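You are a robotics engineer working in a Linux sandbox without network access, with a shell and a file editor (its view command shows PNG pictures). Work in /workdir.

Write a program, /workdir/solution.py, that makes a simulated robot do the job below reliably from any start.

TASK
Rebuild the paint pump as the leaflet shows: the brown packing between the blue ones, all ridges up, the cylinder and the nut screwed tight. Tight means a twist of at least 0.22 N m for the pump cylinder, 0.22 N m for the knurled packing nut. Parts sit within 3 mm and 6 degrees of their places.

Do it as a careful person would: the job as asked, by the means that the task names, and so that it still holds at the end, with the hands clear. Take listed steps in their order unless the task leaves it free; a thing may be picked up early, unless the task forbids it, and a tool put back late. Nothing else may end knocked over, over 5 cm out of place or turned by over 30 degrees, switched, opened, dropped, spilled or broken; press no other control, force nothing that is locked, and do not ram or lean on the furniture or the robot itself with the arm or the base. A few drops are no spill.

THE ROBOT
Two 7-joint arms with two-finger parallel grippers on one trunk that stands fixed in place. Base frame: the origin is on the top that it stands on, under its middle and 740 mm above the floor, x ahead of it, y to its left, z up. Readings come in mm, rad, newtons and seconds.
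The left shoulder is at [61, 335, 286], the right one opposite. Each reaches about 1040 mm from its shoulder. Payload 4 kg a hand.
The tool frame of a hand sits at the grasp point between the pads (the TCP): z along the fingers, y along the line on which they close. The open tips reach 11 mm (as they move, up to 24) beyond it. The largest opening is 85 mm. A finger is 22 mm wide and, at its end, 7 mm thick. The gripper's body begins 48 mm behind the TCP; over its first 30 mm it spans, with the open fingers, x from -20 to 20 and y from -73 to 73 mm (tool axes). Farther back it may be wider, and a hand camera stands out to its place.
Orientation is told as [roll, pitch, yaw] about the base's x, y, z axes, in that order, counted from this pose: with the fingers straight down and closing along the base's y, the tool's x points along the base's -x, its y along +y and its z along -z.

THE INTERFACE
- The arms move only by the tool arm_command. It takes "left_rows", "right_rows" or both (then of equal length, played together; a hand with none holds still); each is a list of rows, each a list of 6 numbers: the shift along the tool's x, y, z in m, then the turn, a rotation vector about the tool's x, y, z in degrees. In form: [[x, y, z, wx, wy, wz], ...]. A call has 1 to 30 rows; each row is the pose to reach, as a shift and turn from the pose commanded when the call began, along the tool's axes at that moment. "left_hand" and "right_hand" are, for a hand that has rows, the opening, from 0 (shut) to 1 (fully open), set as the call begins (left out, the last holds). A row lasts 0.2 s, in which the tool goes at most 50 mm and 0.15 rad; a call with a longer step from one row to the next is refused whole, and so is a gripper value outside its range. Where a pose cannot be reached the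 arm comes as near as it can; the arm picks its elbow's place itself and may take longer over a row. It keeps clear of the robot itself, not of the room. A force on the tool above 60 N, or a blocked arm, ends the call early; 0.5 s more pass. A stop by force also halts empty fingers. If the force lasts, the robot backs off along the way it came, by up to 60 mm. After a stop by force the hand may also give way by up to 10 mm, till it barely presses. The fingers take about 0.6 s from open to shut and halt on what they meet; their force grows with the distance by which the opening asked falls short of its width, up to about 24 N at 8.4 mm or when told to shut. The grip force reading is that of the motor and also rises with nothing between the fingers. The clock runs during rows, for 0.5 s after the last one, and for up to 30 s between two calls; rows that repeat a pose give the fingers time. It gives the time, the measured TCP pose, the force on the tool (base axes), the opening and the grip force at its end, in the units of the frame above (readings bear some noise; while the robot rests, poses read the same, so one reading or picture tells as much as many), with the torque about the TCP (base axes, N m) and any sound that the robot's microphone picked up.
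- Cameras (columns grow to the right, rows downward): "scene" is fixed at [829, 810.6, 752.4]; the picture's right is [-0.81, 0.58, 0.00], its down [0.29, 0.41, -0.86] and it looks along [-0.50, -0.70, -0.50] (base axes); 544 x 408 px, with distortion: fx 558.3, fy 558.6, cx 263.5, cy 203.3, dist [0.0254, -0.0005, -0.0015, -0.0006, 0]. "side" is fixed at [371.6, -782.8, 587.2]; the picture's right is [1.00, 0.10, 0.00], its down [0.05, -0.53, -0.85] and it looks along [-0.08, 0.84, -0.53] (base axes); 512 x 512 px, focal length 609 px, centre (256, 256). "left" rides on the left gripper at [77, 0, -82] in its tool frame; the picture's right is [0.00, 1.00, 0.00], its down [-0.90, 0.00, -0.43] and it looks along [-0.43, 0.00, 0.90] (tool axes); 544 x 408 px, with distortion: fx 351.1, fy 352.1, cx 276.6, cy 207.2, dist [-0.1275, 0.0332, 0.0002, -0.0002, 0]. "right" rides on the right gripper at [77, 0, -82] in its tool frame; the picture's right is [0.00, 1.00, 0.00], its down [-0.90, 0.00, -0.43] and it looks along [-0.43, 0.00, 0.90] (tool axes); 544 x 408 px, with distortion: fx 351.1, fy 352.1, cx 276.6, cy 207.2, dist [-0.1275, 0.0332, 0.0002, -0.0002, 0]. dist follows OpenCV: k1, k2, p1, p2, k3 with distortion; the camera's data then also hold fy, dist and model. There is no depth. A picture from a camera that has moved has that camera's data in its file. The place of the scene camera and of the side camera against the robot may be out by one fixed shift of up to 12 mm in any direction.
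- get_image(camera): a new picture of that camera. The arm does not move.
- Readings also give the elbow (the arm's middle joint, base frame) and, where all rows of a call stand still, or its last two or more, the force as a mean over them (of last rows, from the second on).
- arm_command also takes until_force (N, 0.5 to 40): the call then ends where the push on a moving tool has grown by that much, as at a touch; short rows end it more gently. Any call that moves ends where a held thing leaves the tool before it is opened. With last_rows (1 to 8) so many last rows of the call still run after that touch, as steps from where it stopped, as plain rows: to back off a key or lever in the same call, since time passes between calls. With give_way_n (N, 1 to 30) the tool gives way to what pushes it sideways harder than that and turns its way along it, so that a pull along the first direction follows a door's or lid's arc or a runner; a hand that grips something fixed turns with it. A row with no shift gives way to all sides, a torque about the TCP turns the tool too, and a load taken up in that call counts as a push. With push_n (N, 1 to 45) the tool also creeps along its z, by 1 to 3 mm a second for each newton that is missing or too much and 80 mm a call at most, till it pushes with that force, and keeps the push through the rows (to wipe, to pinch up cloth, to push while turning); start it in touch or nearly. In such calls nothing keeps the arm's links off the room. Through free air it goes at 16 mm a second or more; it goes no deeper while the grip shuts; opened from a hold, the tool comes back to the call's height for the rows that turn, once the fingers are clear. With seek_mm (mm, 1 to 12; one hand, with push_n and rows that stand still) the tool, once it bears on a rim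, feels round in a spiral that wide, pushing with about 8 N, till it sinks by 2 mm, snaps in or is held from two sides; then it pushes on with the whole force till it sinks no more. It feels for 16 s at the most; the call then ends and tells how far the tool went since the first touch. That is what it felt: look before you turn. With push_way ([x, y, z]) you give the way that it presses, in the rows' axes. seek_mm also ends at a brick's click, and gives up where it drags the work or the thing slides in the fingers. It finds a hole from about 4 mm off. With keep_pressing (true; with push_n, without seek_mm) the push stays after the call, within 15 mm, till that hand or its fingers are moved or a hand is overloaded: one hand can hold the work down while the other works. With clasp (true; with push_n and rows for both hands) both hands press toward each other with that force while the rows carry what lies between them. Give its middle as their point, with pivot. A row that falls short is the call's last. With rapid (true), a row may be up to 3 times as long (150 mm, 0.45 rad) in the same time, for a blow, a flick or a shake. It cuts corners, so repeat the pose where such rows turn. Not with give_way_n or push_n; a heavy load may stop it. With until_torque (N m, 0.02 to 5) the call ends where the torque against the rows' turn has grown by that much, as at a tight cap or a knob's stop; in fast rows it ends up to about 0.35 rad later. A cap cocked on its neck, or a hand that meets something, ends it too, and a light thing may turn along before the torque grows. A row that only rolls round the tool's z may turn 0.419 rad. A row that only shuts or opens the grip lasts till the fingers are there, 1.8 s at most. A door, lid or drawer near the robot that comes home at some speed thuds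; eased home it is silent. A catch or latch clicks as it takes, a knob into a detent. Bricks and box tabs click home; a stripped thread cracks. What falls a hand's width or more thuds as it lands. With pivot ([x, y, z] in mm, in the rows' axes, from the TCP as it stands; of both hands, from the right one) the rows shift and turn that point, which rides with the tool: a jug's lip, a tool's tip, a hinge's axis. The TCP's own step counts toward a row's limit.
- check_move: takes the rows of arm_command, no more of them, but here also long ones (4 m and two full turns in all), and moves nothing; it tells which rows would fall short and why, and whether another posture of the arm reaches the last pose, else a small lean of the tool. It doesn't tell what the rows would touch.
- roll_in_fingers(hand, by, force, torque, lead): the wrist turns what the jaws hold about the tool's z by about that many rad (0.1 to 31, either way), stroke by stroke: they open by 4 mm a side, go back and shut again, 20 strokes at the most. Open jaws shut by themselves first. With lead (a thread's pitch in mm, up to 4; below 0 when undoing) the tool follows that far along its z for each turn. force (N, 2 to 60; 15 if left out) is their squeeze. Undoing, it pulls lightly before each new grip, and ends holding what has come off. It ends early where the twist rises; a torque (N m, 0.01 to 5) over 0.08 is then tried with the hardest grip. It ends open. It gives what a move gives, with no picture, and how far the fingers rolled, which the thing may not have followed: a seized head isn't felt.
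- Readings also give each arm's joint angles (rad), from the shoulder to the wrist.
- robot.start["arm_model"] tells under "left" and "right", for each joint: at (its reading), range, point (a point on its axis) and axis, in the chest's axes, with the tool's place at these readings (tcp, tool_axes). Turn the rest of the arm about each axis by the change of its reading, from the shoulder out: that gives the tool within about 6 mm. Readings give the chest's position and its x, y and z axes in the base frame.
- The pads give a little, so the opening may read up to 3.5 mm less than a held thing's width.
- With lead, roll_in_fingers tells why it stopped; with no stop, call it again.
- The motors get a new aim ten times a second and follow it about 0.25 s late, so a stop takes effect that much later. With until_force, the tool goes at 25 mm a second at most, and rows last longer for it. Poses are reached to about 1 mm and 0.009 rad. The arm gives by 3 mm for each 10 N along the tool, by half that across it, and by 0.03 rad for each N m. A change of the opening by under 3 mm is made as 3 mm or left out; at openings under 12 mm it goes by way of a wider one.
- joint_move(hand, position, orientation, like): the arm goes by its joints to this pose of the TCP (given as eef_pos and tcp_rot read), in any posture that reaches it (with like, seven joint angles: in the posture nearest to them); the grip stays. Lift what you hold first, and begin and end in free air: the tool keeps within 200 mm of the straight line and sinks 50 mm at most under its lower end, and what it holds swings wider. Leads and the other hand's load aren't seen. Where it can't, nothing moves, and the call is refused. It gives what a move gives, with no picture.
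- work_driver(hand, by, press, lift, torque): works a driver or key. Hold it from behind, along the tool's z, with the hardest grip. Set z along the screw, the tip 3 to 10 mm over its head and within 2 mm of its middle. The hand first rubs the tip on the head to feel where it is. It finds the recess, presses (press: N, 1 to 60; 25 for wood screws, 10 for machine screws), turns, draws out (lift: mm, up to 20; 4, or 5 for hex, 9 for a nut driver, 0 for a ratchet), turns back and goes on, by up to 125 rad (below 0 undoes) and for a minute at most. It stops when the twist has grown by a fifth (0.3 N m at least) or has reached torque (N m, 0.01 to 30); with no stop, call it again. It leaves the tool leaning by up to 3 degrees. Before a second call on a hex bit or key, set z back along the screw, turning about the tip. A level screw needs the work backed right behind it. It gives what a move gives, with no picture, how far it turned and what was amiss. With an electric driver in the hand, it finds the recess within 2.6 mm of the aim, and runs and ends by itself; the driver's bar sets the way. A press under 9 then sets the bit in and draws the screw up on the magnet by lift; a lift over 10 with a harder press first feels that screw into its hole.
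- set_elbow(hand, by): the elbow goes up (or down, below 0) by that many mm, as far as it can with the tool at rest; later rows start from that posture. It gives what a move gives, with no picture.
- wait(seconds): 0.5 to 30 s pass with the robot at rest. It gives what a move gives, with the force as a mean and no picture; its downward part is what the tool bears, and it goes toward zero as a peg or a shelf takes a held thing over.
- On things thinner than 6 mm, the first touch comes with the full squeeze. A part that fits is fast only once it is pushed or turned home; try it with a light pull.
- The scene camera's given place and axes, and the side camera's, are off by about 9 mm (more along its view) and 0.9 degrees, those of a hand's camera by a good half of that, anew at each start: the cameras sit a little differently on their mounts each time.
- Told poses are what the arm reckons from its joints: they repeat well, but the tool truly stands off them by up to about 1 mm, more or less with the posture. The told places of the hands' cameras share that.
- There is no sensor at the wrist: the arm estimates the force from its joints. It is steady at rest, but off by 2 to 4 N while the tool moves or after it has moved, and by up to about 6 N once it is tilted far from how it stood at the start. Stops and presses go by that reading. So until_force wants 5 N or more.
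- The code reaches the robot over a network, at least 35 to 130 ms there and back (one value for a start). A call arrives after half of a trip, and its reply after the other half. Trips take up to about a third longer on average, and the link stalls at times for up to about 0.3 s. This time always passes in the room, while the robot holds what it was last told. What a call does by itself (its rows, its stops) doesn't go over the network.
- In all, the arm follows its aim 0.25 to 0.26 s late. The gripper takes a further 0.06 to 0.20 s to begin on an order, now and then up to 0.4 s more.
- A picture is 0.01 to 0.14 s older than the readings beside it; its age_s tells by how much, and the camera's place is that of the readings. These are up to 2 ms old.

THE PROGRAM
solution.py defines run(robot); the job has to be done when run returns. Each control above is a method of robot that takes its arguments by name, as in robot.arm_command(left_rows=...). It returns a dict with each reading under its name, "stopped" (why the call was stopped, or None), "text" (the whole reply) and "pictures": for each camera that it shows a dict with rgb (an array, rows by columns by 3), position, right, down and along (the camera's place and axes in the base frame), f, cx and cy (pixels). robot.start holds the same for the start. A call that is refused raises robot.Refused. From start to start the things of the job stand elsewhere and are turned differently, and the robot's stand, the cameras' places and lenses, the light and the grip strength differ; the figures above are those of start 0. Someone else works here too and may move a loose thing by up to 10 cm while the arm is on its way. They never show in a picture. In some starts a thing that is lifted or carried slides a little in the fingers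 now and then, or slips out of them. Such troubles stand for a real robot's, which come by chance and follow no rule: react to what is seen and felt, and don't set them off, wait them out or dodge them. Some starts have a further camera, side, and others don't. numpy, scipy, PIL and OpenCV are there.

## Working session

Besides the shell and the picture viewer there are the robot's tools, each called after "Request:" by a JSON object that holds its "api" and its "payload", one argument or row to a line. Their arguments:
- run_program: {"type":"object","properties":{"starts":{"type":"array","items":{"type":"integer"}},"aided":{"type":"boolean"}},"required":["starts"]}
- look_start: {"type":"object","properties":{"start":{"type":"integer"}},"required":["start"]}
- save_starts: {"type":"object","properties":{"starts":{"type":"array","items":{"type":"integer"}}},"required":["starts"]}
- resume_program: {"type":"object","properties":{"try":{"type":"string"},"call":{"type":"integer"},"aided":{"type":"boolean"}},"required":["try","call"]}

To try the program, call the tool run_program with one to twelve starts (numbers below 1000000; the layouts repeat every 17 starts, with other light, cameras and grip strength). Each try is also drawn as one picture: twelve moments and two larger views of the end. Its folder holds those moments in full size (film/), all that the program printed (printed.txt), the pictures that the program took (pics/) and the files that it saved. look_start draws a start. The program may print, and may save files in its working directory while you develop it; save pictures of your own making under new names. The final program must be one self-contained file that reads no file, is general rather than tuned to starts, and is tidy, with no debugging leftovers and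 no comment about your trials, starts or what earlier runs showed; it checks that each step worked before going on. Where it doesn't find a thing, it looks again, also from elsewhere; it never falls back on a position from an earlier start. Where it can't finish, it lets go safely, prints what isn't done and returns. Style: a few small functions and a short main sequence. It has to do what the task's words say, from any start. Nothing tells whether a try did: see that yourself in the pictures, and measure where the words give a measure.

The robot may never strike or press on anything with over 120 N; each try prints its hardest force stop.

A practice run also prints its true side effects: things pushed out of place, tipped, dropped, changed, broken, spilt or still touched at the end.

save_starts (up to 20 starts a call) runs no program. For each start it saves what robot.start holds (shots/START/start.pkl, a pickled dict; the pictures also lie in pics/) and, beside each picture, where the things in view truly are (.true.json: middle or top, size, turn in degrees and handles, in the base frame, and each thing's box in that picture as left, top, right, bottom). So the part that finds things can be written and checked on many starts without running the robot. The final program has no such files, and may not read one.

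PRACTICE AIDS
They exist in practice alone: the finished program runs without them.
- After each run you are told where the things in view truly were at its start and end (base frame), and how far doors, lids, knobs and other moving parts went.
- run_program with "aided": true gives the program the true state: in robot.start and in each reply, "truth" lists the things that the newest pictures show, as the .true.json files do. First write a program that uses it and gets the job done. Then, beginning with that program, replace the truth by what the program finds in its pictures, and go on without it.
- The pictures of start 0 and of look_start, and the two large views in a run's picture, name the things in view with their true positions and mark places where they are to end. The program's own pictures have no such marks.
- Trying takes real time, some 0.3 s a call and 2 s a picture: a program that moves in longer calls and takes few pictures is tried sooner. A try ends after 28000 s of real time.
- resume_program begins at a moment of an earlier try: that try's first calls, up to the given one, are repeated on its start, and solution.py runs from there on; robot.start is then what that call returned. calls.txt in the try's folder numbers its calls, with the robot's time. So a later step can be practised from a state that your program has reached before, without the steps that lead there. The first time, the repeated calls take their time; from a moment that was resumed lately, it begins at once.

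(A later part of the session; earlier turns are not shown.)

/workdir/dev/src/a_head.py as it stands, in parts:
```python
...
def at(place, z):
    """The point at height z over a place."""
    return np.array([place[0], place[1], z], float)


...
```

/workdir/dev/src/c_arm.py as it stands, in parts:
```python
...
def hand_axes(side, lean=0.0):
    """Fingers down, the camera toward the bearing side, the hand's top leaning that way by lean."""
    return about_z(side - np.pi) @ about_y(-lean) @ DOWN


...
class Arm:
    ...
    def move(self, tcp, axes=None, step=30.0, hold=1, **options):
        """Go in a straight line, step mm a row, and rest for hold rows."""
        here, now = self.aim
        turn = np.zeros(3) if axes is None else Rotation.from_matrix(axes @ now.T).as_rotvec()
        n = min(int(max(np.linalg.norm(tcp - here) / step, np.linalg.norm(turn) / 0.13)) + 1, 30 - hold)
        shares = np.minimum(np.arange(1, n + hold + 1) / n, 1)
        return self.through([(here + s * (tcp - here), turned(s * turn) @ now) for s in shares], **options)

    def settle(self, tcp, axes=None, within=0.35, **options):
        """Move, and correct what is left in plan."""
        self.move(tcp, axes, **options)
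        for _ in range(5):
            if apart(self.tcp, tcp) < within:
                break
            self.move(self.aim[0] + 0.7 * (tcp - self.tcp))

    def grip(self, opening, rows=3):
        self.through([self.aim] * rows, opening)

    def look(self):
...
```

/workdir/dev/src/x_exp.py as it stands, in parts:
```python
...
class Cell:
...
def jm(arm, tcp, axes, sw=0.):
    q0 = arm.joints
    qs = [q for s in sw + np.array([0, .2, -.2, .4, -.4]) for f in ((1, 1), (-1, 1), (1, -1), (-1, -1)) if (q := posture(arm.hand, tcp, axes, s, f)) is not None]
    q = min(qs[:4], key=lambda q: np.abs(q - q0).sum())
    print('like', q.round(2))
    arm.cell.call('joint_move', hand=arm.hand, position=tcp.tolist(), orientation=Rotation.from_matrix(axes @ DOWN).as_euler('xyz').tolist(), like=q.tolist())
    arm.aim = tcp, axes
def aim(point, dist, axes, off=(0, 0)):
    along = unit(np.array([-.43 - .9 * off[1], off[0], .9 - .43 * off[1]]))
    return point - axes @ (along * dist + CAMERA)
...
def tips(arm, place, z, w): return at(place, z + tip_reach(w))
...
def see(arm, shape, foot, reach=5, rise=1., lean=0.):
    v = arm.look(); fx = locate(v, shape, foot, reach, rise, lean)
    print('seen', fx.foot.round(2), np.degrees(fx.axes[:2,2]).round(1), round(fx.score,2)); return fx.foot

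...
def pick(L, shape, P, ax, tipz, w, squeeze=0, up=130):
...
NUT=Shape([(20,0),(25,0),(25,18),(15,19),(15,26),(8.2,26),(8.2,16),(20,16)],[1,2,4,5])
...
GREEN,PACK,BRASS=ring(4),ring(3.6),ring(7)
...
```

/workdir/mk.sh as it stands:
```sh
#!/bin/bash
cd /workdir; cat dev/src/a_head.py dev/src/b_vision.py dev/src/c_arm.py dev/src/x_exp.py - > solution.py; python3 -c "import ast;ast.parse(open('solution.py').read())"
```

```bash
cd /workdir && cat dev/src/c_arm.py dev/src/x_exp.py; cat dev/dv.py dev/view.py; tail -n 60 solution.py
```

```text
# ---------------------------------------------------------------- the arms

UPPER_ARM, FOREARM, HAND = 420.8, 314.4, 309.5
JOINT_LIMITS = np.array([3.054, 2.199, 3.054, 2.53, 3.054, 2.042, 3.054])
SHOULDER = {"left": np.array([60.0, 330, 286]), "right": np.array([60.0, -330, 286])}
SENSE = {"left": np.array([-1.0, 1, 1, 1, 1, 1, 1]), "right": np.array([1.0, 1, -1, 1, -1, 1, -1])}
CAMERA = np.array([77.0, 0, -82])
CAMERA_AXES = about_y(-0.4456) @ about_z(np.pi / 2)  # right, down and along, in the tool's frame
HAND_BOXES = np.array([  # lowest and highest corner in the tool's frame
    [[-11, -40, -26], [11, 40, 20]], [[-20, -73, -100], [20, 73, -26]], [[-38, -38, -140], [38, 38, -98]],
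    [[38, -16, -125], [98, 16, -78]], [[-55, -22, -122], [-35, 22, -80]], [[0, -46, -168], [75, 46, -140]]], float)


def tip_reach(width):
    """How far the fingertips stand beyond the TCP at an opening."""
    return 24.1 - 57.15 + np.sqrt(57.15 ** 2 - (width / 2 - 5.3) ** 2)


def hand_axes(side, lean=0.0):
    """Fingers down, the camera toward the bearing side, the hand's top leaning that way by lean."""
    return about_z(side - np.pi) @ about_y(-lean) @ DOWN


def skeleton(hand, joints):
    """Elbow, wrist, TCP and tool axes of a posture."""
    a = joints * SENSE[hand]
    upper = about_z(a[0]) @ about_y(a[1])
    fore = upper @ about_z(a[2]) @ about_y(a[3])
    axes = fore @ about_z(a[4]) @ about_y(a[5]) @ about_z(a[6] + np.pi)
    elbow = SHOULDER[hand] + UPPER_ARM * upper[:, 2]
    wrist = elbow + FOREARM * fore[:, 2]
    return elbow, wrist, wrist + HAND * axes[:, 2], axes


def posture(hand, tcp, axes, swivel, flips):
    """Joint angles for a pose, with the elbow swivelled from upright; None if out of reach.
    flips are the signs of the shoulder's and the wrist's bend."""
    def polar(v, sign):
        return np.arctan2(sign * v[1], sign * v[0]), sign * np.arccos(np.clip(unit(v)[2], -1, 1))

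    shoulder, wrist = SHOULDER[hand], tcp - HAND * axes[:, 2]
    span, line = np.linalg.norm(wrist - shoulder), unit(wrist - shoulder)
    if not 255 < span < 715:
        return None
    over = unit(UP - line[2] * line)
    along = (UPPER_ARM ** 2 - FOREARM ** 2 + span ** 2) / (2 * span)
    upper = along * line + np.sqrt(UPPER_ARM ** 2 - along ** 2) * (
        np.cos(swivel) * over + np.sin(swivel) * np.cross(line, over))
    a0, a1 = polar(upper, flips[0])
    frame = about_z(a0) @ about_y(a1)
    a2, a3 = polar((wrist - shoulder - upper) @ frame, 1)
    frame = frame @ about_z(a2) @ about_y(a3)
    a4, a5 = polar(axes[:, 2] @ frame, flips[1])
    a6 = wrap(polar(axes[:, 0] @ frame @ about_z(a4) @ about_y(a5), 1)[0] - np.pi)
    joints = np.array([a0, a1, a2, a3, a4, a5, a6]) * SENSE[hand]
    return joints if (np.abs(joints) < JOINT_LIMITS - [0.1, 0.1, 0.1, 0, 0.1, 0.1, 0.2]).all() else None


def beads(a, b, radius):
    """Spheres (x, y, z, radius) that fill a rod from a to b."""
    n = int(np.linalg.norm(np.subtract(b, a)) / (0.8 * radius)) + 2
    return np.c_[np.linspace(a, b, n), np.full(n, radius)]


def arm_beads(hand, joints):
    elbow, wrist, tcp, axes = skeleton(hand, joints)
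    return np.vstack([beads(SHOULDER[hand] + 0.25 * (elbow - SHOULDER[hand]), elbow, 62),
                      beads(elbow, wrist, 58), beads(wrist, tcp - 170 * axes[:, 2], 48)])


TRUNK = np.vstack([beads([-5, 0, 90], [-110, 0, 1000], 20), beads([35, 0, 80], [-90, 0, 80], 32),
                   beads([0, 0, 0], [0, 0, 20], 52)])


def hand_gap(tcp, axes, spheres):
    """The least distance from the hand to a set of spheres."""
    local = ((spheres[:, :3] - tcp) @ axes)[:, None]
    outside = np.maximum(np.maximum(HAND_BOXES[:, 0] - local, local - HAND_BOXES[:, 1]), 0)
    return (np.linalg.norm(outside, axis=2) - spheres[:, 3:]).min()


class Arm:
    def __init__(self, cell, hand):
        self.cell, self.hand, self.mount = cell, hand, np.zeros(6)
        self.aim = self.tcp, self.axes  # the pose last commanded

    def reading(self, name):
        return np.array(self.cell.state[f"{self.hand}_{name}"], float)

    tcp = property(lambda self: self.reading("eef_pos"))
    joints = property(lambda self: self.reading("joint angles"))
    width = property(lambda self: float(self.reading("gripper_width")))
    axes = property(lambda self: Rotation.from_euler("xyz", self.reading("tcp_rot")).as_matrix() @ DOWN)

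    def through(self, poses, opening=None, **options):
        """Play poses, one to a row; tells whether the call ran to its end."""
        tcp, axes = self.aim
        options[f"{self.hand}_rows"] = [
            [*(p - tcp) @ axes / 1000, *Rotation.from_matrix(axes.T @ a).as_rotvec(degrees=True)] for p, a in poses]
        if opening is not None:
            options[f"{self.hand}_hand"] = float(np.clip(opening / 85, 0, 1))
        stopped = self.cell.call("arm_command", **options)["stopped"]
        there = not stopped and np.linalg.norm(self.tcp - poses[-1][0]) < 2.5
        self.aim = poses[-1] if there else (self.tcp, self.axes)
        return not stopped

    def move(self, tcp, axes=None, step=30.0, hold=1, **options):
        """Go in a straight line, step mm a row, and rest for hold rows."""
        here, now = self.aim
        turn = np.zeros(3) if axes is None else Rotation.from_matrix(axes @ now.T).as_rotvec()
        n = min(int(max(np.linalg.norm(tcp - here) / step, np.linalg.norm(turn) / 0.13)) + 1, 30 - hold)
        shares = np.minimum(np.arange(1, n + hold + 1) / n, 1)
        return self.through([(here + s * (tcp - here), turned(s * turn) @ now) for s in shares], **options)

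    def settle(self, tcp, axes=None, within=0.35, **options):
        """Move, and correct what is left in plan."""
        self.move(tcp, axes, **options)
        for _ in range(5):
            if apart(self.tcp, tcp) < within:
                break
            self.move(self.aim[0] + 0.7 * (tcp - self.tcp))

    def grip(self, opening, rows=3):
        self.through([self.aim] * rows, opening)

    def look(self):
        view = View(self.cell.picture(self.hand))
        view.tcp, view.tool_axes = self.tcp, view.told[1] @ CAMERA_AXES.T
        view.told = view.tcp + view.tool_axes @ CAMERA, view.told[1]
        view.remount(self.mount)
        half, tip = self.width / 2, tip_reach(self.width)
        for side in (-1, 1):
            for x, inner, outer, low, high in ((11, half, half + 7, tip - 38, tip), (7, half + 5, half + 18, tip - 38, tip - 8),
                                               (20, half + 1, 75, -60, tip - 38)):
                corners = np.array([[a, side * b, c] for a in (-x, x) for b in (inner, outer) for c in (low, high)])
                pixels = view.project(view.tcp + corners @ view.tool_axes.T)
                cv2.fillConvexPoly(view.free, cv2.convexHull(np.round(pixels).astype(np.int32)), 0)
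        view.free = cv2.erode(view.free, np.ones((5, 5), np.uint8))
        return view



import pickle, time
class Cell:
    def __init__(self, robot):
        self.robot, self.state, self.n, self.t0 = robot, robot.start, 0, time.time()
        self.arms = {h: Arm(self, h) for h in SHOULDER}
    def call(self, name, **k):
        self.state = r = getattr(self.robot, name)(**k)
        h = self.h = k.get('hand') or ('left' if 'left_rows' in k else 'right' if 'right_rows' in k else getattr(self,'h','left'))
        extra = [l for l in r['text'].split('\n') if l.strip() and not l.startswith(('left_', 'right_', 'chest', 'clock', 'left joints allow', 'right joints allow'))]
        print(f"{time.time()-self.t0:5.0f} {r['clock']:6.1f} {name[:5]} {h[0]}", r[h+'_eef_pos'], r[h+'_tcp_rot'], 'w', r[h+'_gripper_width'], r[h+'_finger_force'], 'F', r[h+'_force'], 'T', r[h+'_ft_torque'], 'q', np.round(r[h+'_joint angles'],2).tolist(), *[e[:110] for e in extra])
        return r
    def picture(self, cam):
        r = self.robot.get_image(camera=cam); self.n += 1; self.truth = r.get('truth')
        pickle.dump((r['pictures'][cam], {k: v for k, v in r.items() if k != 'pictures'}, {k: v for k, v in self.state.items() if k != 'pictures'}, {h: a.mount for h, a in self.arms.items()}), open(f'p{self.n:03d}_{cam}_.pkl', 'wb'))
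        print('      picture', self.n, cam)
        return r['pictures'][cam]
def jm(arm, tcp, axes, sw=0.):
    q0 = arm.joints
    qs = [q for s in sw + np.array([0, .2, -.2, .4, -.4]) for f in ((1, 1), (-1, 1), (1, -1), (-1, -1)) if (q := posture(arm.hand, tcp, axes, s, f)) is not None]
    q = min(qs[:4], key=lambda q: np.abs(q - q0).sum())
    print('like', q.round(2))
    arm.cell.call('joint_move', hand=arm.hand, position=tcp.tolist(), orientation=Rotation.from_matrix(axes @ DOWN).as_euler('xyz').tolist(), like=q.tolist())
    arm.aim = tcp, axes
def aim(point, dist, axes, off=(0, 0)):
    along = unit(np.array([-.43 - .9 * off[1], off[0], .9 - .43 * off[1]]))
    return point - axes @ (along * dist + CAMERA)
def ring(r_in, r_out, h): return Shape([(r_in, 0), (r_out, 0), (r_out, h), (r_in, h)], [1, 2, 3])
HOUSING = Shape([(6.25, 10), (25.7, 10), (25.7, 37.3), (18, 38), (17.9, 54.2), (14.7, 53.3), (14.6, 38.5), (6.25, 38.5)], [2, 4, 5, 7])
def calibrate(arm, foot, side):
    views = []
    for dist, ds, off in ((300, 0, (0, 0)), (160, 0, (0, 0)), (170, .9, (.35, -.1)), (260, .9, (-.4, -.3)), (250, -.9, (.4, -.3)), (160, -.9, (-.3, -.1))):
        axes = hand_axes(side + ds)
        arm.move(aim(at(foot, 45), dist, axes, off), axes, step=45, hold=2)
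        v = arm.look()
        fx = locate(v, HOUSING, foot, 35 if not views else 15, rise=16 if len(views) < 2 else 4)
        v.seen = fx.foot; views.append(v)
        arm.mount, foot, res = solve_mount(views, HOUSING, foot if len(views) > 1 else at(fx.foot, 0), arm.mount)
        print('cal', fx.foot.round(2), round(fx.score, 2), arm.mount[:3].round(2), np.degrees(arm.mount[3:]).round(2), foot.round(2), round(res, 3))
    return foot

SEAT=Shape([(5.3,0),(13.85,0),(13.85,5.7),(5.3,5.7)],[1,2])
GUIDE=Shape([(9.15,0),(13.85,0),(13.85,23),(9.15,23),(0,22.9),(0,20),(9.15,20)],[1,2,3],[(13.85,1,22)])
def tips(arm, place, z, w): return at(place, z + tip_reach(w))
def inhand(arm, shape, foot_local, rise=1., lean=.03):
    v = arm.look()
    fx = locate(v, shape, v.tcp + v.tool_axes @ foot_local, 3, rise, lean)
    loc = (fx.foot - v.tcp) @ v.tool_axes
    print('in hand', loc.round(2), np.degrees(fx.axes[:2,2]).round(1), round(fx.score,2))
    return loc
def see(arm, shape, foot, reach=5, rise=1., lean=0.):
    v = arm.look(); fx = locate(v, shape, foot, reach, rise, lean)
    print('seen', fx.foot.round(2), np.degrees(fx.axes[:2,2]).round(1), round(fx.score,2)); return fx.foot

BALL=MirrorBall(8); SEAL=Torus(23.6,4)
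ROD=Shape([(0,0),(10,0),(10,16),(6.8,16),(6.8,119.7),(5,122),(0,122)],[4,5])
SOCKET=Shape([(0,0),(16,0),(16,20),(10.8,20),(10.8,15),(7,15),(7,120),(0,120)],[2,3])
def pick(L, shape, P, ax, tipz, w, squeeze=0, up=130):
    L.move(at(L.aim[0], max(up, L.aim[0][2])))
    L.move(at(P, max(up, L.aim[0][2])), ax, step=45, opening=w+12)
    L.move(tips(L,P,P[2]+shape.height+25,w),ax)
    P=see(L,shape,P,rise=0)
    L.settle(tips(L,P,tipz,w),step=8,within=.6)
    L.grip(squeeze,4); L.look()
    loc=(P-L.tcp)@L.axes; print(loc)
    L.move(L.aim[0]+[0,0,12],step=4)
    L.move(at(P,up))
    return loc
CYL=Shape([(20,0),(24.6,0),(24.6,15),(19.5,20.5),(19.6,84),(17.9,86),(17.9,104),(15.3,104),(14.5,103),(14.5,80),(11,78),(11,20),(20,20)],[2,3,4,6])
NUT=Shape([(20,0),(25,0),(25,18),(15,19),(15,26),(8.2,26),(8.2,16),(20,16)],[1,2,4,5])
def ring(h): return Shape([(7.4,0),(13.87,0),(13.87,h),(7.4,h)],[1,2,3])
GREEN,PACK,BRASS=ring(4),ring(3.6),ring(7)
RODTOP=Shape([(0,0),(6.8,0),(6.8,7.7),(5,10),(0,10)],[2,3])
import sys,glob,pickle; sys.path.insert(0,'/workdir'); sys.path.insert(0,'/workdir/dev')
from solution import *
from view import mont
np.set_printoptions(precision=2,suppress=True,linewidth=200)
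def load(run,k,mount=None):
    f=glob.glob(f'/workdir/runs/{run:03d}_*/p{k:03d}_*.pkl')[0]; p,r,s,m=pickle.load(open(f,'rb')); h=f.split('_')[-2]
    if h not in SHOULDER: return View(p)
    class C:
        state=s
        def picture(self,h): return p
    a=Arm.__new__(Arm); a.cell=C(); a.hand=h; a.mount=m[h] if mount is None else mount
    try: return a.look()
    except Exception as e: raise
def show(v,items,centre,half=40,sc=4,gamma=1):
    u,w=np.round(v.project(centre)).astype(int)
    im=cv2.getRectSubPix(v.rgb[:,:,::-1].copy(),(2*half+1,2*half+1),(float(u),float(w)))
    im=cv2.resize(im,None,fx=sc,fy=sc,interpolation=cv2.INTER_CUBIC)
    if gamma!=1: im=((im/255.)**gamma*255).astype(np.uint8)
    for sh,fx in items:
        _,px,_=v.trace(sh,fx[0],fx[1]); px=px[v.shows(px)]
        for q in (px-[u-half,w-half]+.5)*sc-.5: cv2.circle(im,tuple(np.round(q).astype(int).tolist()),1,(255,0,255),-1)
    return im
import pickle,cv2,numpy as np,sys,glob
def mont(ims,cols=3,scale=1):
    h=max(i.shape[0] for i in ims); w=max(i.shape[1] for i in ims)
    ims=[cv2.copyMakeBorder(i,0,h-i.shape[0],0,w-i.shape[1],cv2.BORDER_CONSTANT) for i in ims]
    while len(ims)%cols: ims.append(ims[0]*0)
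    m=np.vstack([np.hstack(ims[i:i+cols]) for i in range(0,len(ims),cols)])
    return cv2.resize(m,None,fx=scale,fy=scale,interpolation=cv2.INTER_CUBIC if scale>1 else cv2.INTER_AREA) if scale!=1 else m
if __name__=='__main__':
    fs=sorted(sum([glob.glob(a) for a in sys.argv[3:]],[]))
    ims=[]
    for f in fs:
        im=cv2.imread(f) if f.endswith('png') else pickle.load(open(f,'rb'))[0]['rgb'][:,:,::-1].copy()
        cv2.putText(im,f.split('/')[-1][:-4],(4,14),0,.5,(0,255,255),1); ims.append(im)
    cv2.imwrite('/tmp/m.png',mont(ims,int(sys.argv[1]),float(sys.argv[2])))
        v = arm.look()
        fx = locate(v, HOUSING, foot, 35 if not views else 15, rise=16 if len(views) < 2 else 4)
        v.seen = fx.foot; views.append(v)
        arm.mount, foot, res = solve_mount(views, HOUSING, foot if len(views) > 1 else at(fx.foot, 0), arm.mount)
        print('cal', fx.foot.round(2), round(fx.score, 2), arm.mount[:3].round(2), np.degrees(arm.mount[3:]).round(2), foot.round(2), round(res, 3))
    return foot

SEAT=Shape([(5.3,0),(13.85,0),(13.85,5.7),(5.3,5.7)],[1,2])
GUIDE=Shape([(9.15,0),(13.85,0),(13.85,23),(9.15,23),(0,22.9),(0,20),(9.15,20)],[1,2,3],[(13.85,1,22)])
def tips(arm, place, z, w): return at(place, z + tip_reach(w))
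def inhand(arm, shape, foot_local, rise=1., lean=.03):
    v = arm.look()
    fx = locate(v, shape, v.tcp + v.tool_axes @ foot_local, 3, rise, lean)
    loc = (fx.foot - v.tcp) @ v.tool_axes
    print('in hand', loc.round(2), np.degrees(fx.axes[:2,2]).round(1), round(fx.score,2))
    return loc
def see(arm, shape, foot, reach=5, rise=1., lean=0.):
    v = arm.look(); fx = locate(v, shape, foot, reach, rise, lean)
    print('seen', fx.foot.round(2), np.degrees(fx.axes[:2,2]).round(1), round(fx.score,2)); return fx.foot

BALL=MirrorBall(8); SEAL=Torus(23.6,4)
ROD=Shape([(0,0),(10,0),(10,16),(6.8,16),(6.8,119.7),(5,122),(0,122)],[4,5])
SOCKET=Shape([(0,0),(16,0),(16,20),(10.8,20),(10.8,15),(7,15),(7,120),(0,120)],[2,3])
def pick(L, shape, P, ax, tipz, w, squeeze=0, up=130):
    L.move(at(L.aim[0], max(up, L.aim[0][2])))
    L.move(at(P, max(up, L.aim[0][2])), ax, step=45, opening=w+12)
    L.move(tips(L,P,P[2]+shape.height+25,w),ax)
    P=see(L,shape,P,rise=0)
    L.settle(tips(L,P,tipz,w),step=8,within=.6)
    L.grip(squeeze,4); L.look()
    loc=(P-L.tcp)@L.axes; print(loc)
    L.move(L.aim[0]+[0,0,12],step=4)
    L.move(at(P,up))
    return loc
CYL=Shape([(20,0),(24.6,0),(24.6,15),(19.5,20.5),(19.6,84),(17.9,86),(17.9,104),(15.3,104),(14.5,103),(14.5,80),(11,78),(11,20),(20,20)],[2,3,4,6])
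NUT=Shape([(20,0),(25,0),(25,18),(15,19),(15,26),(8.2,26),(8.2,16),(20,16)],[1,2,4,5])
def ring(h): return Shape([(7.4,0),(13.87,0),(13.87,h),(7.4,h)],[1,2,3])
GREEN,PACK,BRASS=ring(4),ring(3.6),ring(7)
RODTOP=Shape([(0,0),(6.8,0),(6.8,7.7),(5,10),(0,10)],[2,3])
def thread(L,c,shape,P,tipz,rel,H,ax):
    loc=pick(L,shape,np.array(P),ax,tipz,28,up=130)
    L.move(at(L.aim[0],260))
    loc=inhand(L,shape,loc,0,0)
    L.move(at(H,260),step=45)
    T=see(L,RODTOP,at(H,184),rise=0)
    L.settle(at(T,197)-ax@loc); L.look()
    L.move(at(T,186)-ax@loc,step=2,until_force=6)
    L.move(at(H,160)-ax@loc,step=5,until_force=8)
    L.move(at(H,rel)-ax@loc,step=2,until_force=6); L.look()
    L.grip(36,3); L.look()
    L.move(at(H,260)); L.look()
def run(robot):
    c=Cell(robot); L,R=c.arms['left'],c.arms['right']
    L.mount=np.r_[2.91,-1.04,6.44,np.radians([-.1,-.21,-.23])]
    H=np.array([115.6,-69.3,0]); ax=hand_axes(-.4)
    see(L,RODTOP,at(H,184),rise=0)
    L.move(at(H,260),ax)
    thread(L,c,GREEN,[302,171,19.],20.5,140,H,ax)
    thread(L,c,PACK,[224,45,19.],17,140,H,ax)
    thread(L,c,PACK,[298,106,19.],15,175,H,ax)
```

View /workdir/start0/pics/000_scene.png

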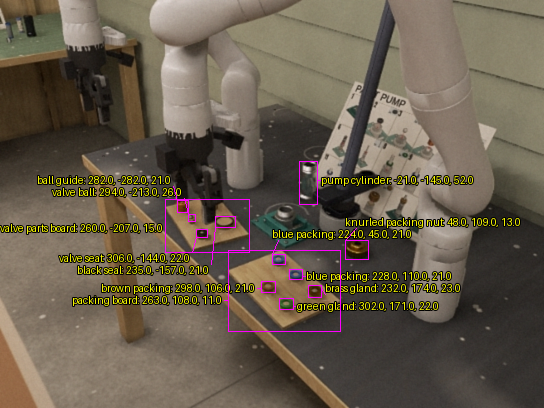

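View /workdir/start0/pics/000_side.png

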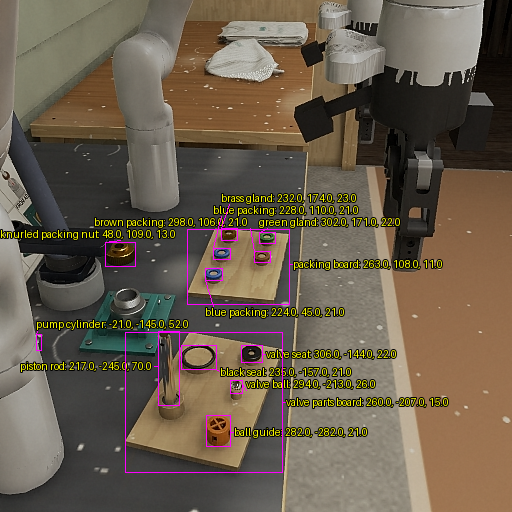

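```bash
cd /workdir && tail -n 30 runs/018_start0/printed.txt | cut -c1-220; ls runs/018_start0; tail -n 5 runs/018_start0/calls.txt | cut -c1-200; cat shots/0/pics/000_scene.true.json | head -c 3000
```

```text
  139  469.7 arm_c l [298.7, 105.8, 260.2] [-0.002, 0.003, 2.738] w 40.0 0.0 F [-1.0, -0.1, 1.0] T [0.12, 0.18, 0.3] q [0.58, 0.11, -0.19, 1.91, 0.03, 1.13, -0.38]
  142  471.9 arm_c l [298.1, 105.4, 70.3] [-0.003, 0.003, 2.737] w 40.0 0.0 F [0.6, 0.1, 1.3] T [0.13, 0.17, 0.23] q [0.65, 0.47, -0.14, 2.22, 0.15, 0.46, -0.5]
      picture 18 left
seen [297.59 106.48  19.  ] [ 0. -0.] 0.8
  145  473.8 arm_c l [298.3, 106.6, 38.3] [-0.003, 0.003, 2.737] w 40.0 0.0 F [1.2, 0.2, 0.7] T [0.23, 0.25, 0.23] q [0.68, 0.56, -0.1, 2.25, 0.18, 0.34, -0.52]
  147  474.8 arm_c l [297.5, 105.8, 38.7] [-0.003, 0.003, 2.737] w 40.5 0.0 F [1.1, 0.4, 1.0] T [0.11, 0.21, 0.16] q [0.68, 0.56, -0.1, 2.24, 0.18, 0.34, -0.53]
  148  475.8 arm_c l [298.0, 106.7, 38.4] [-0.003, 0.003, 2.737] w 40.0 0.0 F [0.6, 0.4, 0.1] T [0.11, 0.18, 0.16] q [0.68, 0.56, -0.1, 2.25, 0.18, 0.34, -0.52]
  151  477.4 arm_c l [298.0, 106.7, 38.4] [-0.003, 0.003, 2.737] w 27.2 24.2 F [0.4, 0.6, 0.2] T [0.08, 0.14, 0.16] q [0.68, 0.56, -0.1, 2.25, 0.18, 0.34, -0.52]
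      picture 19 left
[-0.34363802  0.42097016 19.39787677]
  156  479.1 arm_c l [297.9, 106.1, 50.7] [-0.003, 0.005, 2.737] w 27.2 23.2 F [2.0, 0.1, -1.2] T [0.04, 0.56, 0.13] q [0.67, 0.52, -0.12, 2.24, 0.17, 0.39, -0.52]
  159  480.5 arm_c l [297.5, 105.7, 130.8] [-0.003, 0.003, 2.737] w 27.2 23.8 F [-0.2, -0.5, -1.8] T [0.15, 0.23, 0.09] q [0.61, 0.32, -0.18, 2.15, 0.1, 0.67, -0.46]
  162  482.3 arm_c l [297.7, 106.0, 260.0] [-0.003, 0.003, 2.737] w 27.2 24.0 F [0.4, -0.6, 0.2] T [0.13, 0.23, 0.21] q [0.57, 0.11, -0.21, 1.91, 0.03, 1.12, -0.38]
      picture 20 left
in hand [-1.29 -0.3  19.39] [ 0. -0.] 0.65
  168  484.4 arm_c l [115.3, -69.5, 260.0] [0.0, 0.003, 2.738] w 27.2 23.3 F [0.9, 0.5, -0.8] T [0.01, 0.44, 0.14] q [1.1, 0.3, -0.44, 1.68, 0.14, 1.18, -1.17]
      picture 21 left
seen [115.35 -69.74 184.  ] [0. 0.] 0.46
  173  485.8 arm_c l [116.6, -70.9, 216.5] [0.0, 0.003, 2.738] w 27.2 23.5 F [0.3, 1.1, 0.4] T [-0.22, 0.14, 0.26] q [1.11, 0.36, -0.43, 1.77, 0.17, 1.05, -1.2]
  174  486.8 arm_c l [116.6, -70.9, 216.8] [0.0, 0.003, 2.738] w 27.2 23.9 F [0.5, 1.0, 0.6] T [-0.22, 0.18, 0.25] q [1.11, 0.36, -0.43, 1.77, 0.17, 1.05, -1.2]
  176  487.8 arm_c l [116.3, -70.6, 216.2] [0.0, 0.003, 2.738] w 27.2 23.7 F [-0.1, 0.8, 0.5] T [-0.03, 0.22, 0.31] q [1.11, 0.36, -0.43, 1.77, 0.17, 1.05, -1.2]
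      picture 22 left
  183  490.0 arm_c l [116.3, -70.3, 205.6] [0.0, 0.003, 2.738] w 27.2 23.8 F [0.1, -0.6, 0.2] T [0.28, 0.17, 0.04] q [1.12, 0.37, -0.42, 1.79, 0.18, 1.02, -1.2]
  191  492.0 arm_c l [116.7, -70.3, 179.3] [0.0, 0.003, 2.738] w 27.2 24.6 F [-1.4, -1.0, 1.3] T [0.25, 0.01, 0.32] q [1.13, 0.41, -0.41, 1.83, 0.2, 0.94, -1.22]
  199  494.4 arm_c l [116.8, -69.9, 194.3] [0.0, 0.003, 2.738] w 27.2 23.7 F [0.0, -0.2, 0.6] T [0.15, 0.37, 0.25] q [1.12, 0.39, -0.42, 1.81, 0.19, 0.98, -1.21]
      picture 23 left
  203  495.9 arm_c l [116.8, -69.8, 194.2] [0.0, 0.003, 2.738] w 36.0 0.1 F [0.2, -0.2, 0.6] T [0.14, 0.39, 0.23] q [1.12, 0.39, -0.42, 1.81, 0.19, 0.98, -1.21]
      picture 24 left
  207  497.4 arm_c l [115.6, -69.7, 260.1] [0.0, 0.003, 2.738] w 36.0 0.1 F [-1.3, 0.4, -0.6] T [-0.04, -0.02, 0.33] q [1.1, 0.3, -0.44, 1.68, 0.14, 1.18, -1.17]
      picture 25 left
calls.txt
film
film.png
p001_left_.pkl
p002_left_.pkl
p003_left_.pkl
p004_left_.pkl
p005_left_.pkl
p006_left_.pkl
p007_left_.pkl
p008_left_.pkl
p009_left_.pkl
p010_left_.pkl
p011_left_.pkl
p012_left_.pkl
p013_left_.pkl
p014_left_.pkl
p015_left_.pkl
p016_left_.pkl
p017_left_.pkl
p018_left_.pkl
p019_left_.pkl
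p020_left_.pkl
p021_left_.pkl
p022_left_.pkl
p023_left_.pkl
p024_left_.pkl
p025_left_.pkl
pics
printed.txt
solution.py
366 494.5 s get_image
367 495.9 s arm_command
368 496.0 s get_image
369 497.4 s arm_command
370 497.5 s get_image
{"time_s": 0.0, "things": [{"name": "valve seat", "centre": [306.0, -144.0, 22.0], "size": [28.0, 28.0, 6.0], "yaw": 80.0, "tilt": 0, "foot_top_z": [19.0, 25.0], "box": [196, 229, 207, 237]}, {"name": "valve ball", "centre": [294.0, -213.0, 26.0], "size": [16.0, 16.0, 16.0], "yaw": 80.0, "tilt": 0, "foot_top_z": [18.0, 34.0], "box": [188, 214, 195, 221]}, {"name": "ball guide", "centre": [282.0, -282.0, 21.0], "size": [28.0, 28.0, 23.0], "yaw": 80.0, "tilt": 0, "foot_top_z": [9.0, 32.0], "box": [177, 200, 188, 212]}, {"name": "black seal", "centre": [235.0, -157.0, 21.0], "size": [48.0, 48.0, 4.0], "yaw": 80.0, "tilt": 0, "foot_top_z": [19.0, 23.0], "box": [215, 216, 235, 227]}, {"name": "piston rod", "centre": [217.0, -245.0, 70.0], "size": [20.0, 20.0, 122.0], "yaw": 80.0, "tilt": 0, "foot_top_z": [9.0, 131.0]}, {"name": "green gland", "centre": [302.0, 171.0, 22.0], "size": [28.0, 28.0, 5.0], "yaw": 87.0, "tilt": 0, "foot_top_z": [19.0, 24.0], "box": [279, 298, 293, 309]}, {"name": "blue packing", "centre": [224.0, 45.0, 21.0], "size": [28.0, 28.0, 4.0], "yaw": 87.0, "tilt": 0, "foot_top_z": [19.0, 24.0], "box": [272, 254, 285, 264]}, {"name": "brown packing", "centre": [298.0, 106.0, 21.0], "size": [28.0, 28.0, 4.0], "yaw": 87.0, "tilt": 0, "foot_top_z": [19.0, 24.0], "box": [261, 281, 275, 292]}, {"name": "blue packing", "centre": [228.0, 110.0, 21.0], "size": [28.0, 28.0, 4.0], "yaw": 87.0, "tilt": 0, "foot_top_z": [19.0, 24.0], "box": [289, 269, 302, 279]}, {"name": "brass gland", "centre": [232.0, 174.0, 23.0], "size": [28.0, 28.0, 7.0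], "yaw": 87.0, "tilt": 0, "foot_top_z": [19.0, 26.0], "box": [308, 285, 321, 297]}, {"name": "pump cylinder", "centre": [-21.0, -145.0, 52.0], "size": [49.0, 49.0, 104.0], "yaw": 69.0, "tilt": 0, "foot_top_z": [0.0, 104.0], "box": [299, 161, 317, 204]}, {"name": "knurled packing nut", "centre": [48.0, 109.0, 13.0], "size": [50.0, 50.0, 26.0], "yaw": 65.0, "tilt": 0, "foot_top_z": [0.0, 26.0], "box": [345, 240, 368, 259]}, {"name": "packing board", "centre": [263.0, 108.0, 11.0], "size": [210.0, 140.0, 22.0], "yaw": 87.0, "tilt": 0, "foot_top_z": [0.0, 22.0], "box": [228, 250, 340, 331]}, {"name": "valve parts board", "centre": [260.0, -207.0, 15.0], "size": [210.0, 140.0, 29.0], "yaw": 80.0, "tilt": 0, "foot_top_z": [0.0, 29.0], "box": [165, 199, 249, 252]}]}
```

```bash
cd /workdir && ./mk.sh <<'E'
def thread(L,c,shape,P,tipz,rel,H,ax):
    loc=pick(L,shape,np.array(P),ax,tipz,28,up=130)
    L.move(at(L.aim[0],260))
    L.move(at(H,260),step=45)
    L.settle(at(H,197)-ax@loc,within=.6)
    L.move(at(H,rel)-ax@loc,step=4,until_force=6)
    L.grip(36,3)
    L.move(at(H,260)); L.look()
def run(robot):
    c=Cell(robot); L,R=c.arms['left'],c.arms['right']
    L.mount=np.r_[2.91,-1.04,6.44,np.radians([-.1,-.21,-.23])]
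    H=np.array([115.6,-69.4,0]); ax=hand_axes(-.4)
    L.move(at(H,260),ax)
    thread(L,c,PACK,[228,110,19.],15,160,H,ax)
    thread(L,c,BRASS,[232,174,19.],16,160,H,ax)
    ax=hand_axes(0.)
    L.move(at((150,20),260),ax)
    jm(L,at((48,109),230),ax,-.2)
    P=np.array([48,109,0.])
    L.move(at(P,130),opening=66)
    P=see(L,NUT,P,rise=0)
    L.move(tips(L,P,50,50),ax)
    P=see(L,NUT,P,rise=0)
E
```

```text
(no output)
```

Request:
{"api": "resume_program", "payload": {
  "try": "018_start0",
  "call": 369
}}

```text
start 0: the program ran to its end; ended at 559 s after 44 calls; force stops 0; side effects: none; picture: runs/019_start0/film.png
truly, at the start (base frame, mm): valve seat middle [306.0, -144.0, 22.0], turned 80.0 degrees; valve ball middle [294.0, -213.0, 26.0], turned 80.0 degrees; ball guide middle [282.0, -282.0, 21.0], turned 80.0 degrees; black seal middle [235.0, -157.0, 21.0], turned 80.0 degrees; piston rod middle [217.0, -245.0, 70.0], turned 80.0 degrees; green gland middle [302.0, 171.0, 22.0], turned 87.0 degrees; blue packing middle [224.0, 45.0, 21.0], turned 87.0 degrees; brown packing middle [298.0, 106.0, 21.0], turned 87.0 degrees; blue packing middle [228.0, 110.0, 21.0], turned 87.0 degrees; brass gland middle [232.0, 174.0, 23.0], turned 87.0 degrees; pump cylinder middle [-21.0, -145.0, 52.0], turned 69.0 degrees; knurled packing nut middle [48.0, 109.0, 13.0], turned 65.0 degrees; packing board middle [263.0, 108.0, 11.0], turned 87.0 degrees; valve parts board middle [260.0, -207.0, 15.0], turned 80.0 degrees
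truly, at the end (base frame, mm): black seal middle [115.0, -70.0, 40.0], turned 80.0 degrees; piston rod middle [115.0, -70.0, 133.0], turned 81.0 degrees; brass gland middle [115.0, -70.0, 146.0], turned 80.0 degrees; pump cylinder middle [115.0, -70.0, 94.0], turned -117.0 degrees; knurled packing nut middle [48.0, 109.0, 13.0], turned 65.0 degrees; packing board middle [263.0, 108.0, 11.0], turned 87.0 degrees; leaflet middle [-181.0, 3.0, 133.0], turned 92.0 degrees; valve parts board middle [259.0, -207.0, 15.0], turned 80.0 degrees
_c l [231.8, 175.7, 51.2] [0.0, -0.003, 2.744] w 27.2 23.8 F [-0.3, 0.0, -0.8] T [0.1, 0.07, 0.11] q [0.32, 0.49, -0.53, 2.52, 0.88, 0.31, -1.26]
   90  537.2 arm_c l [231.2, 175.7, 129.6] [0.0, -0.003, 2.744] w 27.2 24.3 F [-1.0, 0.0, -1.1] T [-0.11, 0.13, 0.24] q [-0.12, 0.28, -1.0, 2.4, 0.4, 0.63, -0.79]
   95  539.1 arm_c l [231.8, 175.6, 260.4] [0.0, -0.003, 2.744] w 27.2 23.5 F [-0.7, 0.0, -1.3] T [0.02, -0.08, 0.1] q [-0.5, -0.23, -0.98, 2.11, -0.21, 1.17, 0.02]
  101  541.5 arm_c l [115.4, -69.1, 259.8] [0.0, -0.003, 2.746] w 27.2 23.4 F [-0.6, 0.5, -1.0] T [-0.06, 0.21, 0.21] q [-0.91, -0.56, -1.81, 1.67, -0.56, 1.36, -0.41]
  104  542.7 arm_c l [115.7, -69.1, 217.3] [-0.002, -0.002, 2.744] w 27.2 23.9 F [-0.2, -0.1, -0.2] T [0.08, 0.13, 0.31] q [-0.94, -0.6, -1.87, 1.76, -0.61, 1.25, -0.37]
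  106  543.7 arm_c l [115.7, -69.2, 217.6] [-0.002, -0.002, 2.744] w 27.2 23.8 F [0.0, -0.1, 0.0] T [0.06, 0.14, 0.31] q [-0.94, -0.6, -1.87, 1.75, -0.61, 1.25, -0.37]
  108  544.7 arm_c l [115.2, -70.0, 217.3] [-0.002, -0.002, 2.744] w 27.2 23.9 F [-0.6, 1.3, 0.3] T [-0.1, 0.17, 0.37] q [-0.94, -0.6, -1.87, 1.75, -0.61, 1.25, -0.37]
  117  547.5 arm_c l [115.8, -68.8, 180.2] [-0.002, -0.002, 2.745] w 27.2 23.6 F [-0.3, 0.6, 0.6] T [-0.2, 0.03, 0.32] q [-0.97, -0.65, -1.91, 1.82, -0.67, 1.17, -0.32]
  121  548.9 arm_c l [115.8, -68.8, 180.2] [-0.002, -0.002, 2.745] w 36.0 0.2 F [-0.2, 0.7, 1.1] T [-0.16, 0.03, 0.32] q [-0.97, -0.65, -1.91, 1.82, -0.67, 1.17, -0.32]
  123  550.2 arm_c l [116.5, -68.9, 260.5] [0.0, -0.002, 2.745] w 36.0 0.0 F [-1.0, -0.4, -1.2] T [0.11, 0.14, 0.05] q [-0.92, -0.55, -1.82, 1.67, -0.55, 1.36, -0.42]
      picture 6 left
  127  551.9 arm_c l [149.5, 21.3, 259.9] [0.0, 0.002, -3.138] w 36.0 0.0 F [-1.2, -1.1, 0.6] T [0.06, 0.03, 0.2] q [-0.76, -0.46, -1.55, 1.9, -0.48, 1.29, -0.65]
like [-0.54  0.18 -2.31  2.23  0.15  1.03 -1.86]
  133  556.0 joint l [48.3, 109.1, 229.5] [0.0, -0.002, 3.14] w 36.0 0.1 F [0.9, -0.6, 1.2] T [0.13, 0.3, 0.29] q [-0.51, 0.15, -2.18, 2.21, 0.14, 1.02, -1.75]
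  135  557.5 arm_c l [48.1, 108.5, 130.1] [0.0, -0.002, 3.142] w 66.0 0.1 F [0.3, 0.4, -0.2] T [-0.21, 0.19, 0.18] q [-0.72, -0.22, -2.11, 2.42, -0.33, 0.63, -1.13]
      picture 7 left
seen [ 48.19 109.51  -0.  ] [ 0. -0.] 0.84
  138  558.9 arm_c l [47.5, 109.5, 70.9] [0.0, -0.002, 3.142] w 66.0 0.0 F [-0.1, 1.4, -1.2] T [-0.15, 0.32, 0.29] q [-1.07, -0.4, -2.44, 2.52, -0.71, 0.4, -0.74]
      picture 8 left
seen [ 47.84 109.67   0.  ] [0. 0.] 0.81
```

```bash
cd /workdir && python3 dev/view.py 3 1 'runs/019_start0/p00[3-8]*.pkl' && head -c 5000 runs/019_start0/printed.txt | cut -c1-200
```

```text
    1  498.4 arm_c l [115.8, -68.7, 259.8] [-0.002, -0.002, 2.744] w 36.0 0.2 F [-1.3, 1.1, -0.1] T [-0.28, -0.02, 0.27] q [1.1, 0.31, -0.43, 1.68, 0.14, 1.18, -1.17]
    3  499.4 arm_c l [115.8, -68.7, 260.0] [-0.002, -0.002, 2.744] w 36.0 0.2 F [-1.3, 0.9, -0.1] T [-0.26, -0.01, 0.28] q [1.1, 0.31, -0.43, 1.68, 0.14, 1.18, -1.17]
    6  501.2 arm_c l [228.3, 111.0, 259.5] [0.0, -0.001, 2.745] w 40.0 0.0 F [-0.3, 0.3, 0.1] T [0.1, 0.17, 0.13] q [0.66, -0.01, -0.25, 2.03, -0.0, 1.12, -0.51]
   10  503.4 arm_c l [227.2, 110.7, 70.6] [0.0, -0.003, 2.744] w 40.0 0.1 F [0.4, -0.3, 0.5] T [0.07, 0.27, 0.3] q [0.77, 0.41, -0.18, 2.37, 0.19, 0.38, -0.72]
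      picture 1 left
seen [227.73 110.44  19.  ] [ 0. -0.] 0.92
   15  505.3 arm_c l [226.8, 111.2, 37.7] [-0.002, -0.003, 2.744] w 40.0 0.0 F [1.7, 0.5, 0.2] T [0.12, 0.39, 0.28] q [0.83, 0.52, -0.11, 2.4, 0.23, 0.24, -0.75]
   16  506.3 arm_c l [228.0, 110.6, 38.8] [0.0, -0.002, 2.744] w 40.0 0.1 F [-0.4, 0.0, 0.3] T [0.13, 0.05, 0.22] q [0.82, 0.51, -0.12, 2.4, 0.23, 0.24, -0.75]
   19  508.1 arm_c l [228.0, 110.6, 38.7] [0.0, -0.002, 2.744] w 27.2 23.9 F [-0.5, 0.0, 0.1] T [0.11, 0.02, 0.2] q [0.82, 0.51, -0.12, 2.4, 0.23, 0.24, -0.75]
      picture 2 left
[-0.14932216  0.257929   19.70033615]
   23  509.8 arm_c l [227.6, 111.1, 50.5] [0.0, -0.002, 2.744] w 27.2 23.2 F [0.8, 1.3, -0.1] T [-0.2, 0.44, 0.17] q [0.8, 0.47, -0.14, 2.39, 0.22, 0.29, -0.74]
   26  511.2 arm_c l [227.7, 111.5, 130.1] [0.0, -0.002, 2.744] w 27.2 23.5 F [-0.7, 0.5, -1.3] T [0.06, 0.0, 0.22] q [0.7, 0.24, -0.26, 2.29, 0.1, 0.62, -0.63]
   30  513.0 arm_c l [227.7, 111.6, 260.1] [0.0, -0.002, 2.744] w 27.2 23.9 F [-1.5, 1.1, 1.2] T [-0.27, -0.03, 0.08] q [0.64, -0.01, -0.27, 2.03, -0.0, 1.12, -0.51]
   34  514.8 arm_c l [115.7, -68.6, 259.5] [0.0, -0.002, 2.744] w 27.2 24.2 F [-0.7, 0.5, 0.2] T [-0.07, 0.12, 0.16] q [1.09, 0.31, -0.44, 1.68, 0.14, 1.18, -1.17]
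   36  516.0 arm_c l [115.6, -68.7, 216.9] [-0.002, -0.002, 2.744] w 27.2 23.5 F [-0.5, 0.9, 1.0] T [-0.09, -0.01, 0.2] q [1.1, 0.36, -0.43, 1.77, 0.17, 1.05, -1.2]
   46  518.8 arm_c l [116.3, -68.5, 179.1] [-0.002, -0.002, 2.744] w 27.2 23.8 F [-0.8, 0.9, 0.7] T [-0.19, -0.02, 0.47] q [1.12, 0.41, -0.42, 1.84, 0.2, 0.94, -1.23]
   49  520.2 arm_c l [116.3, -68.5, 179.2] [-0.002, -0.002, 2.744] w 36.0 0.0 F [-0.4, 0.9, 0.4] T [-0.17, 0.04, 0.47] q [1.12, 0.41, -0.42, 1.84, 0.2, 0.94, -1.23]
   52  521.6 arm_c l [116.3, -68.8, 259.8] [0.0, -0.002, 2.744] w 36.0 0.0 F [-0.5, 1.7, -1.1] T [-0.1, -0.02, 0.09] q [1.09, 0.31, -0.44, 1.68, 0.14, 1.18, -1.17]
      picture 3 left
   56  522.7 arm_c l [116.2, -68.8, 259.4] [-0.002, -0.002, 2.744] w 36.0 0.1 F [-0.4, 1.6, -1.4] T [-0.07, 0.0, 0.08] q [1.09, 0.31, -0.44, 1.68, 0.14, 1.18, -1.17]
   59  524.7 arm_c l [232.1, 174.9, 259.8] [0.0, -0.003, 2.744] w 40.0 0.0 F [-0.2, 1.8, 1.1] T [0.0, 0.33, 0.2] q [0.58, -0.12, -0.13, 2.13, -0.02, 1.13, -0.3]
   64  526.9 arm_c l [231.2, 175.0, 74.7] [-0.002, -0.003, 2.744] w 40.0 0.0 F [-0.5, 0.3, 0.4] T [-0.11, -0.03, 0.24] q [0.64, 0.34, -0.11, 2.5, 0.12, 0.31, -0.46]
      picture 4 left
seen [231.55 175.41  19.  ] [-0.  0.] 0.88
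   71  530.3 arm_c l [231.1, 176.5, 39.5] [0.0, -0.003, 2.744] w 40.0 0.2 F [0.0, 0.4, 1.0] T [0.03, 0.2, 0.11] q [0.41, 0.52, -0.42, 2.53, 0.98, 0.24, -1.34]
   74  531.3 arm_c l [230.9, 175.7, 39.6] [0.0, -0.003, 2.744] w 40.0 0.0 F [0.3, 1.4, 0.2] T [-0.12, 0.18, 0.18] q [0.42, 0.52, -0.41, 2.53, 0.98, 0.24, -1.35]
   75  532.3 arm_c l [231.6, 175.0, 39.6] [0.0, -0.003, 2.744] w 40.0 0.1 F [0.5, 1.2, 0.0] T [-0.07, 0.27, 0.21] q [0.41, 0.52, -0.42, 2.53, 0.97, 0.24, -1.34]
   79  534.1 arm_c l [231.5, 175.0, 39.6] [0.0, -0.003, 2.744] w 27.2 23.4 F [0.7, 1.1, -0.1] T [-0.08, 0.32, 0.19] q [0.41, 0.52, -0.42, 2.53, 0.97, 0.24, -1.34]
      picture 5 left
[-0.05200972 -0.40008289 20.60025059]
   86  535.8 arm_c l [231.8, 175.7, 51.2] [0.0, -0.003, 2.744] w 27.2 23.8 F [-0.3, 0.0, -0.8] T [0.1, 0.07, 0.11] q [0.32, 0.49, -0.53, 2.52, 0.88, 0.31, -1.26]
   90  537.2 arm_c l [231.2, 175.7, 129.6] [0.0, -0.003, 2.744] w 27.2 24.3 F [-1.0, 0.0, -1.1] T [-0.11, 0.13, 0.24] q [-0.12, 0.28, -1.0, 2.4, 0.4, 0.63, -0.79]
   95  539.1 arm_c l [231.8, 175.6, 260.4] [0.0, -0.003, 2.744] w 27.2 23.5 F [-0.7, 0.0, -1.3] T [0.02, -0.08, 0.1] q [-0.5, -0.23, -0.98, 2.11, -0.21, 1.17, 0.02]
  101  541.5 arm_c l [115.4, -69.1, 259.8] [0.0, -0.003, 2.746] w 27.2 23.4 F [-0.6, 0.5, -1.0] T [-0.06, 0.21, 0.21] q [-0.91, -0.56, -1.81, 1.67, -0.56, 1.36, -0.41]
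  104  542.7 arm_c l [115.7, -69.1, 217.3] [-0.002, -0.002, 2.744] w 27.2 23.9 F [-0.2, -0.1, -0.2] T [0.08, 0.13, 0.31] q [-0.94, -0.6, -1.87, 1.76, -0.61, 1.25, -0.37]
  106  543.7 arm_c l [115.7, -69.2, 217.6] [-0.002, -0.002, 2.744] w 27.2 23.8 F [0.0, -0.1, 0.0] T [0.06, 0.14, 0.31] q [-0.94, -0.6, -1.87, 1.75, -0.61, 1.25, -0.37]
  108  544.7 arm_c l [115.2, -70.0, 217.3] [-0.002, -0.002, 2.744] w 27.2 23.9 F [-0.6, 1.3, 0.3] T [-0.1, 0.17, 0.37] q [-0.94, -0.6, -1.87, 1.75, -0
```

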